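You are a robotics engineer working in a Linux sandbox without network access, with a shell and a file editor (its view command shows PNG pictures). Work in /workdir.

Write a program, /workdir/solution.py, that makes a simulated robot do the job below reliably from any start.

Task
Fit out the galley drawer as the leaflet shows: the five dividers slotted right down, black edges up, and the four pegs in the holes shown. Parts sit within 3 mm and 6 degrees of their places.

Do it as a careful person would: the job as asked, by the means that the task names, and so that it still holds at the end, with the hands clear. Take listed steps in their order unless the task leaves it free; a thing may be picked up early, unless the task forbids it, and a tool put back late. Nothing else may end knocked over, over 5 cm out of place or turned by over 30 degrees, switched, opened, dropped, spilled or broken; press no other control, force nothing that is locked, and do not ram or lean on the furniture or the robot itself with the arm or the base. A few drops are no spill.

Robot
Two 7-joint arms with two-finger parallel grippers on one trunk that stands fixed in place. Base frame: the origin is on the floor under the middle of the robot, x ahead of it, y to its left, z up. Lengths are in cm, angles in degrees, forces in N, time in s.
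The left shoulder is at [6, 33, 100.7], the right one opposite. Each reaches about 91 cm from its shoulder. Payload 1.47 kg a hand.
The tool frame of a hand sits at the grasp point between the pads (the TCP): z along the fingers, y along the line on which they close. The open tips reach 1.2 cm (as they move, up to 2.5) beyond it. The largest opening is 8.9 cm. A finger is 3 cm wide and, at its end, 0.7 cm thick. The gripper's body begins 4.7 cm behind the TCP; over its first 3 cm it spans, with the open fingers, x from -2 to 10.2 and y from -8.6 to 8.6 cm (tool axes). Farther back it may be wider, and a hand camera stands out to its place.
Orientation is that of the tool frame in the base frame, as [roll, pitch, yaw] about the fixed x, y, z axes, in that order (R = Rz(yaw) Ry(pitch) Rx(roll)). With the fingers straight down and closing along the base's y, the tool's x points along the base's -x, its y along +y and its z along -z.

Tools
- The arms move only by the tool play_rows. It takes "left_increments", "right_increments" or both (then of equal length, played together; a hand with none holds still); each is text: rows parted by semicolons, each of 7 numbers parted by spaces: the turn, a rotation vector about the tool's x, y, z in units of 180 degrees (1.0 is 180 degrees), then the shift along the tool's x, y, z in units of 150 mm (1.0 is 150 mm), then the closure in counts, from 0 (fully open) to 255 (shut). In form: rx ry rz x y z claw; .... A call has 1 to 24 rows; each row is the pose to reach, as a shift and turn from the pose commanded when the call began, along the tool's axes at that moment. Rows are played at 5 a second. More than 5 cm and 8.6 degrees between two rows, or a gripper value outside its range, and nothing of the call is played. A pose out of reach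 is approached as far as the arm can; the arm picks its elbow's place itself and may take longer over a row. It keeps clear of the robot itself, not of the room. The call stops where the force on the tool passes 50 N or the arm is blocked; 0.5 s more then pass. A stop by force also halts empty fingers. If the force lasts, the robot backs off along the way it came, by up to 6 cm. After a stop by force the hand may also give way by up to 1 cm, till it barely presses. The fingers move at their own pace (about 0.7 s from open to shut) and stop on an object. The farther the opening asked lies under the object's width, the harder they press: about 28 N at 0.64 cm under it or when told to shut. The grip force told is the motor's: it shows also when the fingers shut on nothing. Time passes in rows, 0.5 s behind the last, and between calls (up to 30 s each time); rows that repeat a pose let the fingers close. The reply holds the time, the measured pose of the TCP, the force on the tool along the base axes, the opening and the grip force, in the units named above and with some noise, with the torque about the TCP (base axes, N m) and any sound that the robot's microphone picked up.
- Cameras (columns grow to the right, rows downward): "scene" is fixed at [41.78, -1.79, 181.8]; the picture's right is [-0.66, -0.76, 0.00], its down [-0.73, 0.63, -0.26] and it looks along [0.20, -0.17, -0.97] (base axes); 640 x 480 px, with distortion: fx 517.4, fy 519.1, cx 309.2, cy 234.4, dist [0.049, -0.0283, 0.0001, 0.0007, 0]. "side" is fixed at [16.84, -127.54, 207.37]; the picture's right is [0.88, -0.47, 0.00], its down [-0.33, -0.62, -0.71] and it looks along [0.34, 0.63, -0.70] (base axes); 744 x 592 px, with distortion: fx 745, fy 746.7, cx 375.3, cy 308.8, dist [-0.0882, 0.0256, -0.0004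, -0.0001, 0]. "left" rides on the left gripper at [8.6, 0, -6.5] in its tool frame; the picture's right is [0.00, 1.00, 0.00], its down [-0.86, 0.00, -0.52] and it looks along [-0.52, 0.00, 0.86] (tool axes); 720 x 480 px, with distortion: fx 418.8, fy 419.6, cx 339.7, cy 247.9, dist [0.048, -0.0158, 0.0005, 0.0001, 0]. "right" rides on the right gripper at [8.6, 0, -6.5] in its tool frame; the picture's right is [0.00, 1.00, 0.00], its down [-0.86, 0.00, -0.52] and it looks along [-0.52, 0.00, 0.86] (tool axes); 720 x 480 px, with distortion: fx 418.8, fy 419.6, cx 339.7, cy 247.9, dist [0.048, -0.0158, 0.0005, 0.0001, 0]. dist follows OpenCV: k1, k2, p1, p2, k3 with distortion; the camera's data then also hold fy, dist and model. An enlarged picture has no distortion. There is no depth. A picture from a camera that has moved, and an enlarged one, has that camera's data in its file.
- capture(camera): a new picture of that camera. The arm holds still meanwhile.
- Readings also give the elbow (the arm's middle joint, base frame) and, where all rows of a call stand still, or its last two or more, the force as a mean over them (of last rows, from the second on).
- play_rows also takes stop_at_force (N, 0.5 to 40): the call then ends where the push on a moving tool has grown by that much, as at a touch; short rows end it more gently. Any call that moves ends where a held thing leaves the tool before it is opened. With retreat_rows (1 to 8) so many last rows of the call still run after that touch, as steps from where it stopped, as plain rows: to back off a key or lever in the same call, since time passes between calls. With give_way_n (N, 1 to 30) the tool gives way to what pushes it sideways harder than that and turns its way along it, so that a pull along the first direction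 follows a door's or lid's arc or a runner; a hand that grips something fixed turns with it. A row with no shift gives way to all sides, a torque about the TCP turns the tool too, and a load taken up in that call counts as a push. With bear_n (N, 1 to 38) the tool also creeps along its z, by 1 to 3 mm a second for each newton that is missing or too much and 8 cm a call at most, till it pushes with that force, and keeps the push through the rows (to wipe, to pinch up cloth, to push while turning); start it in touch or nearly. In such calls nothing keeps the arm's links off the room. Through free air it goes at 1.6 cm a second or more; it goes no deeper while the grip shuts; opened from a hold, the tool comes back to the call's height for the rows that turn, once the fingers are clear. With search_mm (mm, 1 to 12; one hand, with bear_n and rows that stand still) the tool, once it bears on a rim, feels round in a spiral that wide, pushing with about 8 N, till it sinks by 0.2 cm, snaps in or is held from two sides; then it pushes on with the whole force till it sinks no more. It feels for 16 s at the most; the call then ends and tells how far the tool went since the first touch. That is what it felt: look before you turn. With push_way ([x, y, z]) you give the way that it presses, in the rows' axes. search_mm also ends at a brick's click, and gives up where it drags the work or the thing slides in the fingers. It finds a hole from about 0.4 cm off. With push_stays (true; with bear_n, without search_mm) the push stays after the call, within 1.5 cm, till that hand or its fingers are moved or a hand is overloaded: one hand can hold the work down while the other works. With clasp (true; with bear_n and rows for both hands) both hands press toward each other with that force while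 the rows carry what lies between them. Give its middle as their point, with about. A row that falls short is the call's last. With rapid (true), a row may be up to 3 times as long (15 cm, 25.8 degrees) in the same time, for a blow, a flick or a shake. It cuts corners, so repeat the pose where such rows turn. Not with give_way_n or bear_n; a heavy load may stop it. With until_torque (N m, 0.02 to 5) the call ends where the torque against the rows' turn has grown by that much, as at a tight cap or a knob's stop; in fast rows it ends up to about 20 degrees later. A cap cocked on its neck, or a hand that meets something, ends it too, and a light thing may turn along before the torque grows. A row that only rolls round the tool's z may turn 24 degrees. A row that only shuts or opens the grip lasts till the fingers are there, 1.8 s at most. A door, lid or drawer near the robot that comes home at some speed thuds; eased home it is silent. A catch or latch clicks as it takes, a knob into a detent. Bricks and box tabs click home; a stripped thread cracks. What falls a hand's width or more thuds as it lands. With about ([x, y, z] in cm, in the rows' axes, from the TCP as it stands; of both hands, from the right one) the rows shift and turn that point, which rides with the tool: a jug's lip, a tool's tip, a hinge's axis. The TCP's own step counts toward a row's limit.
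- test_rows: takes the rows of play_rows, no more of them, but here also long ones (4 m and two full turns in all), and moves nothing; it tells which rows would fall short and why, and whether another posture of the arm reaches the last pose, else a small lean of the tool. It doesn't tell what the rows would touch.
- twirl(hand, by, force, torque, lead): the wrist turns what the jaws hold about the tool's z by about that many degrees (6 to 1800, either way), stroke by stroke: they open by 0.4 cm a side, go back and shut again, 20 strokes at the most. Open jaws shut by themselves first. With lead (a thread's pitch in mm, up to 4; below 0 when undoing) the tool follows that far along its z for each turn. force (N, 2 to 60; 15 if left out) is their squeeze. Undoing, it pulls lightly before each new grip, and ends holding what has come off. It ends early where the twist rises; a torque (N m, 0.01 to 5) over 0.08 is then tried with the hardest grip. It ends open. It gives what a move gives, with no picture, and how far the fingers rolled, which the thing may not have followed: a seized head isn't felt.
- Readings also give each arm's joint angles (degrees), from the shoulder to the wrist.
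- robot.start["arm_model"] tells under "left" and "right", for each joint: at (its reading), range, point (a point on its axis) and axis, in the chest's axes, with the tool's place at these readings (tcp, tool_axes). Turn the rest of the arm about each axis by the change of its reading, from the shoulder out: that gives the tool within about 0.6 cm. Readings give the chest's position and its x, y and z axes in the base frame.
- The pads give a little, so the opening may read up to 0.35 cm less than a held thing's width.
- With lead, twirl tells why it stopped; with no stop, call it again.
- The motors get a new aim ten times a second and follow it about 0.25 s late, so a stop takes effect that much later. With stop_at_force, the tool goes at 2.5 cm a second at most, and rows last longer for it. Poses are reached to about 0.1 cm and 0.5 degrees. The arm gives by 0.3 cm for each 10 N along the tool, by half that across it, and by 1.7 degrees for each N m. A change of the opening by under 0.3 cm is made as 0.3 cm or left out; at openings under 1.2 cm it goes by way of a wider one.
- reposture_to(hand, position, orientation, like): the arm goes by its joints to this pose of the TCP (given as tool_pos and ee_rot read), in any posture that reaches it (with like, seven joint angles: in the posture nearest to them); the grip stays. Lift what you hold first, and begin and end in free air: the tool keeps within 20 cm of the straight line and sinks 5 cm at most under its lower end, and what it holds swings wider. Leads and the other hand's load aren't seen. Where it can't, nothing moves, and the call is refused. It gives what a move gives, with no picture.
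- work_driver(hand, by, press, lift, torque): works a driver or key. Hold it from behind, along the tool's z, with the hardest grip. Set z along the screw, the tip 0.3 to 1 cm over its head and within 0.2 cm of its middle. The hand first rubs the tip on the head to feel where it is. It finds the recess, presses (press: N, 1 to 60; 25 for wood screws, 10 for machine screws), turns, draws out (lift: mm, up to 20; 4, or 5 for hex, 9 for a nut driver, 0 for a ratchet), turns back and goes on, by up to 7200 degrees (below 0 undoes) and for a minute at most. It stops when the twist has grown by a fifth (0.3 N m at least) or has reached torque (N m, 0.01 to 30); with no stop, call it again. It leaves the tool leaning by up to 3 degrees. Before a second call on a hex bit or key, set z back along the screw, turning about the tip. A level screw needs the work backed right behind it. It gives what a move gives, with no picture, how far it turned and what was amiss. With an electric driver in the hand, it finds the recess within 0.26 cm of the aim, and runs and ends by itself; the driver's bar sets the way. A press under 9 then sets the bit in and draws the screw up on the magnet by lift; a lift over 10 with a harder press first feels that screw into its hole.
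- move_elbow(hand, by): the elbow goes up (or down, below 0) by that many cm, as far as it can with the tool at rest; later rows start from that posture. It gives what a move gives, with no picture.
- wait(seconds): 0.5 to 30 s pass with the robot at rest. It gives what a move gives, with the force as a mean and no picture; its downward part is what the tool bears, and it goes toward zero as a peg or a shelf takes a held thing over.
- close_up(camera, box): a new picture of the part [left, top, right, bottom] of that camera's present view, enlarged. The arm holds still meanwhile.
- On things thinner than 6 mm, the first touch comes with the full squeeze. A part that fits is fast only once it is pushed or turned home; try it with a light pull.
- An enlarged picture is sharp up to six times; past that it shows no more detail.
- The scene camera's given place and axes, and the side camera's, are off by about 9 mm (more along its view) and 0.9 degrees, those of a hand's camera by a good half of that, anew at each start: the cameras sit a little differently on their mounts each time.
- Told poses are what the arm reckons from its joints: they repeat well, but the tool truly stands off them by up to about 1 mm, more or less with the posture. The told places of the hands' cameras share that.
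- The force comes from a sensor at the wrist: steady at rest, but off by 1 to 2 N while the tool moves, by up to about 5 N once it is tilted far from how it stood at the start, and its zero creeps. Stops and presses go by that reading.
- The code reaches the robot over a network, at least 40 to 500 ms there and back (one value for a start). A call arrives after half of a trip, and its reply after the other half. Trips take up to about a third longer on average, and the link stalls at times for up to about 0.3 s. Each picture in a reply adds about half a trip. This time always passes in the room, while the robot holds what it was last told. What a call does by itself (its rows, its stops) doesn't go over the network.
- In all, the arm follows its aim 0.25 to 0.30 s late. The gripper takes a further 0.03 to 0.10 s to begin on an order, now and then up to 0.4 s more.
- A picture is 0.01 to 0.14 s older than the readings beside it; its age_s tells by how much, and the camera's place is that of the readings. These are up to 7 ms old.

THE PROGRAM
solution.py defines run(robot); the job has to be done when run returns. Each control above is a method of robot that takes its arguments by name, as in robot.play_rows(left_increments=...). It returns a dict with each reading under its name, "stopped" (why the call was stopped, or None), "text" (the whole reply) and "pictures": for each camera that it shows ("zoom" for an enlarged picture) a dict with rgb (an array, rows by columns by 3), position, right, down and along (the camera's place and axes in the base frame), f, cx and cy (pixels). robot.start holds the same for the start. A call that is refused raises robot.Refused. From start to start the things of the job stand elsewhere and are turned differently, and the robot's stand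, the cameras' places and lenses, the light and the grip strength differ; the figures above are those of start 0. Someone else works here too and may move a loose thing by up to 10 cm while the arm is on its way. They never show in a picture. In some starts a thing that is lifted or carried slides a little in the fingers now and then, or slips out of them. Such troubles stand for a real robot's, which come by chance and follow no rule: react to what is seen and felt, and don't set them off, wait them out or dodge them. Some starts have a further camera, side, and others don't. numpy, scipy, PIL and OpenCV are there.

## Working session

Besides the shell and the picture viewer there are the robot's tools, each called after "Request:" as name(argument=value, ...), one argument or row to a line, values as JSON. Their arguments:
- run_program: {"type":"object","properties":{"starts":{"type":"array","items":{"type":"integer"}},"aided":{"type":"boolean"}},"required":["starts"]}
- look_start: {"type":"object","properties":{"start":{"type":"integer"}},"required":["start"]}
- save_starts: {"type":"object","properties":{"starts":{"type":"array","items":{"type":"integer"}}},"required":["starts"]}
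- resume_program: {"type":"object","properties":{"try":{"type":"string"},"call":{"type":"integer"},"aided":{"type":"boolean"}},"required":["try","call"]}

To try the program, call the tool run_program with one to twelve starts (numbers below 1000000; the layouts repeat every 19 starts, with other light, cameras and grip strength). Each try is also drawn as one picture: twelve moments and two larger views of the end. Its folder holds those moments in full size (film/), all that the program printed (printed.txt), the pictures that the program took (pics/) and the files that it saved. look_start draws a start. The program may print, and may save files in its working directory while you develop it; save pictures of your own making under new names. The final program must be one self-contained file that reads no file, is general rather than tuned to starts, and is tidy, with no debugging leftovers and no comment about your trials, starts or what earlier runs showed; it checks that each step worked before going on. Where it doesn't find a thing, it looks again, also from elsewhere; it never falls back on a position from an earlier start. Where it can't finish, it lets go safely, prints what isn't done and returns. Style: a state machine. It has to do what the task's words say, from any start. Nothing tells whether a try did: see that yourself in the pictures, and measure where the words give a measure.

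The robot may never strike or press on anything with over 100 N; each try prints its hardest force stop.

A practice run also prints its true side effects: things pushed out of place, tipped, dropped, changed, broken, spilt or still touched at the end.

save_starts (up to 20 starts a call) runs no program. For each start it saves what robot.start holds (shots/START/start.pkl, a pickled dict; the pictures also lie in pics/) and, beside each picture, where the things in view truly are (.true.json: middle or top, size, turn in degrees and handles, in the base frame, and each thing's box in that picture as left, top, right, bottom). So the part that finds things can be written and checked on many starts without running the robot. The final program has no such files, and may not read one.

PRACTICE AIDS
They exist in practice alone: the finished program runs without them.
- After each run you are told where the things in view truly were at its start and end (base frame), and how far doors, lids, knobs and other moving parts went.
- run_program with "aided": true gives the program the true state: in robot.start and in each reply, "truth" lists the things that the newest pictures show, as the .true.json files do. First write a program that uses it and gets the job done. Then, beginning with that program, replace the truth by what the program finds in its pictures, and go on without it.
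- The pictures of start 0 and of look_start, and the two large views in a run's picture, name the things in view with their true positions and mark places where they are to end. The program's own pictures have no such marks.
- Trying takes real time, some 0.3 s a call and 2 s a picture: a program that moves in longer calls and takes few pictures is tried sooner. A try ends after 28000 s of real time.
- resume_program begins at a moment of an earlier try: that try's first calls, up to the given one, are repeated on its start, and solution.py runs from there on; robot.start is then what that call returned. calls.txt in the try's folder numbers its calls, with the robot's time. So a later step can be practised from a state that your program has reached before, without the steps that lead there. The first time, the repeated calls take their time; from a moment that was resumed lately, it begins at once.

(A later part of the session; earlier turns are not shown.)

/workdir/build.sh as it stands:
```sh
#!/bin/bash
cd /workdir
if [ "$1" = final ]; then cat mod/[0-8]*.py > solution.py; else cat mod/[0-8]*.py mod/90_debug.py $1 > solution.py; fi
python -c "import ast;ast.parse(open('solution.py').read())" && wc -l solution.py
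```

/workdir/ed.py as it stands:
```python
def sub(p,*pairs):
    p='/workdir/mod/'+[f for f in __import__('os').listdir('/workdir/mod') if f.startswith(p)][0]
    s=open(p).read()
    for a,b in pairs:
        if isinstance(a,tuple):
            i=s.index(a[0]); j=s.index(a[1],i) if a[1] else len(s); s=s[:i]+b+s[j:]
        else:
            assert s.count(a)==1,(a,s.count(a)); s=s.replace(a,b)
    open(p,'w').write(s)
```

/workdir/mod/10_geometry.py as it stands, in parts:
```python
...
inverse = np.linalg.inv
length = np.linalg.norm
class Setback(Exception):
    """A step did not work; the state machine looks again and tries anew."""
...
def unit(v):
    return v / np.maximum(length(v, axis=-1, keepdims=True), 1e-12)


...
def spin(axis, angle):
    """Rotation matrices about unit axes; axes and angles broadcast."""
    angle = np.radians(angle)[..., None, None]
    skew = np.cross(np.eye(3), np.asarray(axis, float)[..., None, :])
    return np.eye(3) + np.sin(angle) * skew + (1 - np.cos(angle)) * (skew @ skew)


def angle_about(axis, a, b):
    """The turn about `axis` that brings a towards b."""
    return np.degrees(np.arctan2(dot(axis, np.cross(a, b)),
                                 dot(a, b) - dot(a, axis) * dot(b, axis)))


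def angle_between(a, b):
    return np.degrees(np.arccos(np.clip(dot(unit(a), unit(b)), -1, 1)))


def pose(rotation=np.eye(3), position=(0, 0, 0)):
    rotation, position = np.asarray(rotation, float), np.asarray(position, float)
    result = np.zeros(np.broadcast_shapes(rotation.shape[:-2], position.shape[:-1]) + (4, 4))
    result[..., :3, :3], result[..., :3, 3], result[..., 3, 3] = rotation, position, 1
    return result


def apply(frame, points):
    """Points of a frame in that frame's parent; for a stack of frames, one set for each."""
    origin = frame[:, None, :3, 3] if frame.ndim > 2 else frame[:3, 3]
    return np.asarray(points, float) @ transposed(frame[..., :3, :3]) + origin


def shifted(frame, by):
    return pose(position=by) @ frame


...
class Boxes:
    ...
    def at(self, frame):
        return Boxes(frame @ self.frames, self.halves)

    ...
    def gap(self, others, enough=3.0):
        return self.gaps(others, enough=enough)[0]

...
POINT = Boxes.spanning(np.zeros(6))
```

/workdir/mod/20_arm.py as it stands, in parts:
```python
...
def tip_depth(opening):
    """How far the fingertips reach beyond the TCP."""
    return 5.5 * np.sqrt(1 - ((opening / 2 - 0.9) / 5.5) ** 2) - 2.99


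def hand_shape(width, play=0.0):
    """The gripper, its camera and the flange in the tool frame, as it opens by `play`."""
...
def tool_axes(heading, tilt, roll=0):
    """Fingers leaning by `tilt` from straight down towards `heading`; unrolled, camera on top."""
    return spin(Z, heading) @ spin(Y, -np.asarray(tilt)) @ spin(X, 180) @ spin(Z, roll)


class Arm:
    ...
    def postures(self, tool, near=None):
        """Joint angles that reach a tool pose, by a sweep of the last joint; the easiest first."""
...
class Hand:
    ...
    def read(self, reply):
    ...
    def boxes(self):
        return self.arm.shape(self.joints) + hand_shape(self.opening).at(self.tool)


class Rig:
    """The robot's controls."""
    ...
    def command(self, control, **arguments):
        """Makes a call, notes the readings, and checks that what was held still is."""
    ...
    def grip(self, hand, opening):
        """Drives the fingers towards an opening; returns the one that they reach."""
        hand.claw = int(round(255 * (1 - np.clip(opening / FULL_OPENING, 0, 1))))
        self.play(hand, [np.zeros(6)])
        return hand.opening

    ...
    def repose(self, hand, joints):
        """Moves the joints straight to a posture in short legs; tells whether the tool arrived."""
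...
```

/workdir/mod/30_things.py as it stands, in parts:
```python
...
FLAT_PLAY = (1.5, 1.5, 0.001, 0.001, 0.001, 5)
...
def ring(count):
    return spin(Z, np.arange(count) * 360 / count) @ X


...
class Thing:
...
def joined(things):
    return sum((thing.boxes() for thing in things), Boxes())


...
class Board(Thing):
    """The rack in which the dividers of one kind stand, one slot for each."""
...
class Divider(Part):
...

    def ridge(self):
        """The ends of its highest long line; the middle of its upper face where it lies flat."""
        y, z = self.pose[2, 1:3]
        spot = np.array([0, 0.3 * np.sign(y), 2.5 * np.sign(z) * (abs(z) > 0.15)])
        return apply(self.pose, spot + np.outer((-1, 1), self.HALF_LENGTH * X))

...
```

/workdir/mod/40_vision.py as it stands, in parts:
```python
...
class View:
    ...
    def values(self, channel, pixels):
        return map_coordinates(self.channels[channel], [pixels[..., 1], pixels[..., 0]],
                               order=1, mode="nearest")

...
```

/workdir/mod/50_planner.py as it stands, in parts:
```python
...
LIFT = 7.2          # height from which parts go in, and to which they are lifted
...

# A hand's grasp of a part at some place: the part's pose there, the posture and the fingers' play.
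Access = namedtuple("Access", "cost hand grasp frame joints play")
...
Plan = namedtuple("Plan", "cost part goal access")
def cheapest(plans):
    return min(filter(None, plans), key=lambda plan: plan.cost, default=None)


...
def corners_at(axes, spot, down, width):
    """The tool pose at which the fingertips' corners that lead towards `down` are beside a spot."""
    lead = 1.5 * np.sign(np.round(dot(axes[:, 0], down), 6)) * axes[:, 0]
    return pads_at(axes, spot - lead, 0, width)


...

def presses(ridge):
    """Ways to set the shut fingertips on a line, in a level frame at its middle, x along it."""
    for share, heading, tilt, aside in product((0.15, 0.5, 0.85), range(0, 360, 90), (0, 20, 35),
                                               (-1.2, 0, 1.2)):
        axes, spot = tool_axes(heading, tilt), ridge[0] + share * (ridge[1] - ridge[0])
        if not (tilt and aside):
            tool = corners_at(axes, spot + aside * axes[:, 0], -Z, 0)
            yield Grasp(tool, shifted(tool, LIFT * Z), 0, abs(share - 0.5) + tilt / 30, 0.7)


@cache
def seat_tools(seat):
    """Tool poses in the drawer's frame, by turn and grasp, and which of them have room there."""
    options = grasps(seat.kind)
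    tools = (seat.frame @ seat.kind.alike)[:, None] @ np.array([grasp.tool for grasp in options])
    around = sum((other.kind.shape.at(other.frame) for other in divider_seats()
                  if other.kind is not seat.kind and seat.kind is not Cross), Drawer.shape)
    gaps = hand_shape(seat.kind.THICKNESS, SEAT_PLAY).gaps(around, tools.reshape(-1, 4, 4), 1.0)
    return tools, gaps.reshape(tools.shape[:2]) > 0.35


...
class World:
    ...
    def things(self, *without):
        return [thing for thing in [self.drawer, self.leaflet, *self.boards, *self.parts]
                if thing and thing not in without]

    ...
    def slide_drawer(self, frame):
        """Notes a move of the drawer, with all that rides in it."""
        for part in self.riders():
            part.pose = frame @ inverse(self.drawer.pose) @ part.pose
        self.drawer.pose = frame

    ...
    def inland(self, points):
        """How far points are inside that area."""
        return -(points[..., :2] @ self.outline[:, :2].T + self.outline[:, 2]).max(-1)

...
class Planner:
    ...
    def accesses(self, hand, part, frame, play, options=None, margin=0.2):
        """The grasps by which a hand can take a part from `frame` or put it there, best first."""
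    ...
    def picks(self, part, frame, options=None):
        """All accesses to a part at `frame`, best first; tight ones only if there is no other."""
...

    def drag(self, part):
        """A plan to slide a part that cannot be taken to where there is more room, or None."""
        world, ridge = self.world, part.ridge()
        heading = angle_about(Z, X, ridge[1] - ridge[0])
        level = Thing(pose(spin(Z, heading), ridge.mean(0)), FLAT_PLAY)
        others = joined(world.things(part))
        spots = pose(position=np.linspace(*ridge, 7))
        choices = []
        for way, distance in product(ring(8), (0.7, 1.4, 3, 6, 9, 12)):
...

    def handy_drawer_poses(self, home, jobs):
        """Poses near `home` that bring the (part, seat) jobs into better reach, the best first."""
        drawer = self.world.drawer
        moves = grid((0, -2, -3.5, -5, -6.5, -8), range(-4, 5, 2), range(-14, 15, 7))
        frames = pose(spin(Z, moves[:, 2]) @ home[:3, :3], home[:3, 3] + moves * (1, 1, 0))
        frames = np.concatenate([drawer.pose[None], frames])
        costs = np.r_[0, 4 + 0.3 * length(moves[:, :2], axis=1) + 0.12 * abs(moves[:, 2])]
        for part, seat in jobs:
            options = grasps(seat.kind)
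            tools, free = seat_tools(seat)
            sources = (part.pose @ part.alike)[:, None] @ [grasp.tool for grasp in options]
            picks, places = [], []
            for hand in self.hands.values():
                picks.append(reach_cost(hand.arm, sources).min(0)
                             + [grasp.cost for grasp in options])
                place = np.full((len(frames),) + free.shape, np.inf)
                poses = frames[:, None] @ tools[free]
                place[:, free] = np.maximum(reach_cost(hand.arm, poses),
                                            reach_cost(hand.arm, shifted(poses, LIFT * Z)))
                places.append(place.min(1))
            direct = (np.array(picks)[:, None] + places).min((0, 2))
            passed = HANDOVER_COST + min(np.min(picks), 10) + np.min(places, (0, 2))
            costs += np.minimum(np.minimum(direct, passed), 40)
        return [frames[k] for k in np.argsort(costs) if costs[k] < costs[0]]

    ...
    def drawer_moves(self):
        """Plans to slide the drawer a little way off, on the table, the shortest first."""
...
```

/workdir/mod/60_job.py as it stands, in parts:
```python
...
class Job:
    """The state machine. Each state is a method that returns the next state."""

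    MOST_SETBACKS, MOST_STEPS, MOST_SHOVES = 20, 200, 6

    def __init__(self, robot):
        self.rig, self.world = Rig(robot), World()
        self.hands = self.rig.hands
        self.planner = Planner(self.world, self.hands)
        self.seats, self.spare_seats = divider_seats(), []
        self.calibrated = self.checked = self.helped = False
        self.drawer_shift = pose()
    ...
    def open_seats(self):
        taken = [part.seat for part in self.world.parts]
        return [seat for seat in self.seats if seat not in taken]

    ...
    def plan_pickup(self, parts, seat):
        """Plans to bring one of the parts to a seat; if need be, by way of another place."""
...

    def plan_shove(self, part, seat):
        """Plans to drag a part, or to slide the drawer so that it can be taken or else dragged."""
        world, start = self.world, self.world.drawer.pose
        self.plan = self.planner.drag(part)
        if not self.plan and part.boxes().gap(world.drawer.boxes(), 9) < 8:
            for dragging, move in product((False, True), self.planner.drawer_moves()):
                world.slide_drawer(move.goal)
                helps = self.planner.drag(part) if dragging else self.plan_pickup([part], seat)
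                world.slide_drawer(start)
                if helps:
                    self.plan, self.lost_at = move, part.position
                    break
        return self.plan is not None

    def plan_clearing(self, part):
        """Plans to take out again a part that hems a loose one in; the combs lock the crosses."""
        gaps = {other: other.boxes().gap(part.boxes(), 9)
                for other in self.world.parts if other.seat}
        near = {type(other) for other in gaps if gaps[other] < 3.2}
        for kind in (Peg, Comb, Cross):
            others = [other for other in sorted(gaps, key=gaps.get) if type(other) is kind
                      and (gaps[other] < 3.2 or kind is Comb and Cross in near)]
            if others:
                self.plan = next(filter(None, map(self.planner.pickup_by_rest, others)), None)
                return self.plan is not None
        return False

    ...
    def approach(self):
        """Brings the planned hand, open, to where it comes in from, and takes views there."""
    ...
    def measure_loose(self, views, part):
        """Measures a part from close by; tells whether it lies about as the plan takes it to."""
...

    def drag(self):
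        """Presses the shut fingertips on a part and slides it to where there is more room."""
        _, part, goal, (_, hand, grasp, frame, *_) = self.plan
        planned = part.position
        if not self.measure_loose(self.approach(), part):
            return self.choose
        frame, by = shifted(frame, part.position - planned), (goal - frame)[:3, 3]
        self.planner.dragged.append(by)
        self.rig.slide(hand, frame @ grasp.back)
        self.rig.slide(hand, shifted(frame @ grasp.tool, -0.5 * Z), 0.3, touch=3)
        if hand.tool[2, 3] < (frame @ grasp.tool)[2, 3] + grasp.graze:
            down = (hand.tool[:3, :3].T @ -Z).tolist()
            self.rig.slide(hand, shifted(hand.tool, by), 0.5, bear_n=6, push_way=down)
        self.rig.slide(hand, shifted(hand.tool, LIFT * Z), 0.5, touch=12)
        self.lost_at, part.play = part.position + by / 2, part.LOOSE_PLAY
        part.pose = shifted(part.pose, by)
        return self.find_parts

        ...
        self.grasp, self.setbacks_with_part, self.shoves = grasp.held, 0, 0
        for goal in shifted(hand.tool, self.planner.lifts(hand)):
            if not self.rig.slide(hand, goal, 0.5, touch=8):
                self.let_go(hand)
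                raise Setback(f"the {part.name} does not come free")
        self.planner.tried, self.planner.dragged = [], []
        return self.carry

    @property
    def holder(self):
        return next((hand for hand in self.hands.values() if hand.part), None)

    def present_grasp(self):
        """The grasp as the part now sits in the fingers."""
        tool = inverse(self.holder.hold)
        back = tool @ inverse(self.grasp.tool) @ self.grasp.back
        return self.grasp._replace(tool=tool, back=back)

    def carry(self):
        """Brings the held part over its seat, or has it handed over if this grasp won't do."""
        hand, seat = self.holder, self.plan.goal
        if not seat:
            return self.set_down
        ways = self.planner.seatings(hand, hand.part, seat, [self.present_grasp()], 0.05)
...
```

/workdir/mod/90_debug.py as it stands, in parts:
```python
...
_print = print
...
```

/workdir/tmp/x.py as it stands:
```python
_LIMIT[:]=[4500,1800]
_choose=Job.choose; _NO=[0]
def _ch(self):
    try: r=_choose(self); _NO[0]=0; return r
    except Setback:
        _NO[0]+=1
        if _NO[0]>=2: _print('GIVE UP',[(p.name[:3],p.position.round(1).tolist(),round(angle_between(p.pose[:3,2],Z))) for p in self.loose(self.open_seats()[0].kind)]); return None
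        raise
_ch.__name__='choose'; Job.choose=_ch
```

```bash
cd /workdir; cat > tmp/e1.py <<'E'
from ed import sub
sub('30',
('''    def ridge(self):
        """The ends of its highest long line;''','''    def rear(self, way):
        """The middle of the end or long edge that is square to `way` and trails, if one is."""
        spots = np.array([self.HALF_LENGTH * X, 2.5 * Z]) @ self.pose[:3, :3].T
        return [self.position + spot for spot in (*spots, *-spots)
                if angle_between(spot, -way) < 25]

    def ridge(self):
        """The ends of its highest long line;'''),
('''    @property
    def upright(self):
        return self.pose[2, 2] > 0.98
''','''    @property
    def upright(self):
        return self.pose[2, 2] > 0.98

    def rear(self, way):
        """The spots by which it can be pushed along `way`."""
        return []
'''))
sub('50',
('''# A hand's grasp of a part at some place''','''class Press(Grasp):
    """The shut fingertips on top of a part, to drag it."""


class Push(Grasp):
    """The shut fingertips behind a part, to push it."""


# A hand's grasp of a part at some place'''),
(('def presses(ridge):','@cache\ndef seat_tools'),'''def presses(part, level, by):
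    """Ways to drag a part by its ridge; in a level frame at the ridge's middle, x along it."""
    first, last = apply(inverse(level), part.ridge())
    rolled = level[:3, 1] @ by * (type(part) is Peg)
    for share, heading, tilt, aside in product((0.15, 0.5, 0.85), range(0, 360, 90), (0, 20, 35),
                                               (-1.2, 0, 1.2)):
        axes, spot = tool_axes(heading, tilt), first + share * (last - first)
        tool = corners_at(axes, spot + aside * axes[:, 0], -Z, 0)
        # The fingers must not run off a peg that rolls under them.
        stays_on = abs(rolled) < 0.01 or heading % 180 and abs(tool[1, 3] + rolled) < 1.45
        if stays_on and not (tilt and aside):
            yield Press(tool, shifted(tool, LIFT * Z), 0, abs(share - 0.5) + tilt / 30, 0.7)


def pushes(part, level, by):
    """Ways to push a part from behind; in the same frame."""
    shape, way = part.boxes().at(inverse(level)), unit(by) @ level[:3, :3]
    for spot, heading, tilt in product(part.rear(by), range(0, 360, 90), (0, 20, 35)):
        tool = corners_at(tool_axes(heading, tilt), apply(inverse(level), spot) - 0.1 * Z, -Z, 0)
        tools = shifted(tool, -np.outer(np.arange(0.5, 4, 0.1), way))
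        for tool in tools[hand_shape(0.0).gaps(shape, tools) > 0.4][:1]:
            yield Push(tool, shifted(tool, LIFT * Z), 0, tilt / 30, 0.25)


'''),
(('    def drag(self, part):','    def handy_drawer_poses'),'''    def roomier(self, part, level):
        """The shifts that are free and give a part more room, with their gains, the best first."""
        others = joined(self.world.things(part))
        spots = pose(position=np.linspace(*part.ridge(), 7))
        choices = []
        for way, distance in product(ring(8) @ level[:3, :3].T, (0.7, 1.4, 3, 6, 9, 12)):
            by = way * distance
            gaps = part.shape.gaps(others, shifted(part.pose, np.linspace(0, by, 9) + 0.3 * Z), 0.0)
            if (gaps.min() > gaps[0] - 0.15 and self.world.inland(part.position + by) > 2
                    and sum(angle_between(by, old) < 25 for old in self.dragged) < 2):
                room = [POINT.gaps(others, shifted(spots, shift + 3 * Z), 4.0).mean()
                        for shift in (0 * Z, by)]
                if room[1] > room[0] + 0.1:
                    choices.append((room[1] - room[0] - 0.02 * distance, by))
        return sorted(choices, key=lambda choice: -choice[0])

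    def drag(self, part):
        """A plan to slide a part that cannot be taken to where there is more room, or None.

        A push is surer than a drag by friction, and goes first.
        """
        first, last = part.ridge()
        level = pose(spin(Z, angle_about(Z, X, last - first)), (first + last) / 2)
        choices, plans = self.roomier(part, level), []
        for ways, doubt in ((pushes, 0), (presses, 3)):
            slides = ((gain, by, cheapest(self.slides(part, level, by, [*ways(part, level, by)])))
                      for gain, by in choices)
            for gain, by, plan in islice((slide for slide in slides if slide[2]), 5):
                if self.picks(part, shifted(part.pose, by)):
                    return plan
                plans.append(plan._replace(cost=doubt - gain))
        return cheapest(plans)

    def slides(self, part, level, by, options):
        """Plans in which one of the options serves all the way as a part is shifted."""
        start, tips, plans = part.pose, Thing(level, FLAT_PLAY), []
        # A peg that rolls goes half as far as the fingers.
        goal = shifted(level, by + level[:3, 1] * (level[:3, 1] @ by) * (type(part) is Peg))
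        for hand in self.hands.values() if options else ():
            stages = []
            for share in (0, 0.5, 1):
                part.pose = shifted(start, share * by)
                stages.append(self.accesses(hand, tips, level + share * (goal - level), 0, options))
            part.pose = start
            plans += [Plan(first.cost + last.cost, part, goal, first)
                      for first, last in product(stages[0], stages[2]) if first.grasp is last.grasp
                      and any(middle.grasp is first.grasp for middle in stages[1])]
        return plans

'''))
sub('60',
('MOST_SETBACKS, MOST_STEPS, MOST_SHOVES = 20, 200, 6','MOST_SETBACKS, MOST_STEPS, MOST_SHOVES = 20, 200, 9'),
(('    def plan_shove(','    def plan_clearing'),'''    def plan_shove(self, part, seat):
        """Plans to slide a part, or the drawer out of its way; by turns, if either would do."""
        world, start = self.world, self.world.drawer.pose
        plan = self.planner.drag(part)
        if (not plan or self.shoves % 2) and part.boxes().gap(world.drawer.boxes(), 9) < 8:
            for dragging, move in product([False] if plan else [False, True],
                                          self.planner.drawer_moves()):
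                world.slide_drawer(move.goal)
                helps = self.planner.drag(part) if dragging else self.plan_pickup([part], seat)
                world.slide_drawer(start)
                if helps:
                    plan, self.lost_at = move, part.position
                    break
        self.plan = plan
        return plan is not None

'''),
(('    def drag(self):','        self.rig.slide(hand, shifted(hand.tool, LIFT * Z), 0.5, touch=12)'),'''    def drag(self):
        """Sets the shut fingertips behind a part or on it, and slides it to where there is room."""
        _, part, goal, (_, hand, grasp, frame, *_) = self.plan
        planned = part.position
        if not self.measure_loose(self.approach(), part):
            return self.choose
        frame, by = shifted(frame, part.position - planned), (goal - frame)[:3, 3]
        tool = frame @ grasp.tool
        self.planner.dragged.append(by)
        self.rig.slide(hand, frame @ grasp.back)
        self.rig.slide(hand, shifted(tool, -0.5 * Z * (type(grasp) is Press)), 0.3, touch=3)
        if hand.tool[2, 3] < tool[2, 3] + grasp.graze:
            down = (hand.tool[:3, :3].T @ -Z).tolist()
            force = dict(bear_n=6, push_way=down) if type(grasp) is Press else dict(touch=8)
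            self.rig.slide(hand, shifted(hand.tool, by), 0.5, **force)
'''))
E
PYTHONPATH=. python tmp/e1.py; cat > tmp/r.py <<'E'
exec(open('/workdir/tmp/x.py').read()) if False else None
_run=run
def run(robot):
    pics={}
    for n in ('scene','side'):
        try: pics[n]=robot.capture(camera=n)['pictures'][n]
        except Exception: pass
    robot.start['pictures']=pics
    _run(robot)
def _STOP(job,name): return name=='choose' and job.seats[5:] and len(job.open_seats())<=4
E
cat tmp/x.py tmp/r.py > tmp/xr.py; ./build.sh tmp/xr.py; awk 'length>100' mod/[1-6]*.py; OMP_NUM_THREADS=1 timeout 550 python tmp/dry.py n 2 34 50 62 99
```

```text
2791 solution.py
2 0 cros table [72.   8.7 76.5] t16 ax[ 1. -0. -0.] | DRAG[0. 3.] lS2c6 ok m6 5s
34 5 comb table [ 71.9 -10.3  76.1] t88 ax[ 1.  -0.1  0. ] | *comlUc14 H ok DRAG[-0.1 -1.4] rL5c11 H ok m17 5s
50 8 cros table [75.1 31.3 77.9] t41 ax[ 1.  0. -0.] | DRAG[9.  0.1] lUc7 ok m6 4s
62 10 comb table [ 72.4 -21.1  76.1] t39 ax[1. 0. 0.] | *comrUc3 ok DRAG[12.   0.6] rS2tc24 H H ok m19 3s
99 16 cros table [74.5 12.2 76.1] t38 ax[1.  0.1 0. ] | *crolUc2 ok DRAG[3.  0.2] lS3c12 ok m10 6s
```

Request:
resume_program(
  try="027_start106",
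  call=360,
)

```text
start 106: the program ran to its end; ended at 2137 s after 674 calls; force stops 0; side effects: none; picture: runs/029_start106/film.png
truly, at the start (base frame, cm): galley drawer middle [73.2, -5.2, 77.9], turned -87.0 degrees; cross divider middle [70.4, 32.5, 76.9], turned 2.0 degrees; cross divider middle [70.6, 27.5, 76.9], turned 2.0 degrees; cross divider middle [70.8, 22.5, 76.9], turned 2.0 degrees; comb divider middle [72.0, -28.0, 76.9], turned 0.0 degrees; comb divider middle [72.0, -33.0, 76.9], turned 0.0 degrees; bowl peg middle [55.4, -34.5, 77.5], turned 95.0 degrees; bowl peg middle [71.1, -44.8, 77.5], turned -168.0 degrees; bowl peg middle [76.2, -48.3, 77.5], turned -99.0 degrees; bowl peg middle [89.4, -34.6, 77.5], turned 107.0 degrees; parts board middle [72.0, -33.5, 74.9], turned -90.0 degrees
truly, at the end (base frame, cm): galley drawer middle [65.4, -5.0, 77.9], turned -86.0 degrees; cross divider middle [67.2, -14.9, 78.1], turned 4.0 degrees; cross divider middle [66.8, -8.9, 78.1], turned 4.0 degrees; cross divider middle [66.3, -3.0, 78.1], turned 4.0 degrees; comb divider middle [70.4, -25.7, 76.1], turned -1.0 degrees; comb divider middle [70.5, -11.0, 78.1], turned -86.0 degrees; bowl peg middle [55.4, -34.5, 77.5], turned 95.0 degrees; bowl peg middle [71.1, -44.8, 77.5], turned -168.0 degrees; bowl peg middle [76.2, -48.3, 77.5], turned -99.0 degrees; bowl peg middle [89.4, -34.6, 77.5], turned 107.0 degrees
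915s pick: right hand did not get hold of comb
979s pick: right hand did not get hold of comb
1037s pick: right hand did not get hold of comb
1097s pick: right hand did not get hold of comb
1164s pick: right hand did not get hold of comb
1224s pick: right hand did not get hold of comb
1292s pick: right hand did not get hold of comb
1350s pick: right hand did not get hold of comb
1412s pick: right hand did not get hold of comb
1475s pick: right hand did not get hold of comb
1537s pick: right hand did not get hold of comb
1605s pick: right hand did not get hold of comb
1678s pick: right hand did not get hold of comb
1742s pick: right hand did not get hold of comb
1806s pick: right hand did not get hold of comb
1871s pick: right hand did not get hold of comb
1932s pick: right hand did not get hold of comb
2007s pick: right hand did not get hold of comb
2069s pick: right hand did not get hold of comb
2134s pick: right hand did not get hold of comb
END t=2136 cpu=309 setbacks=20 open=5
```

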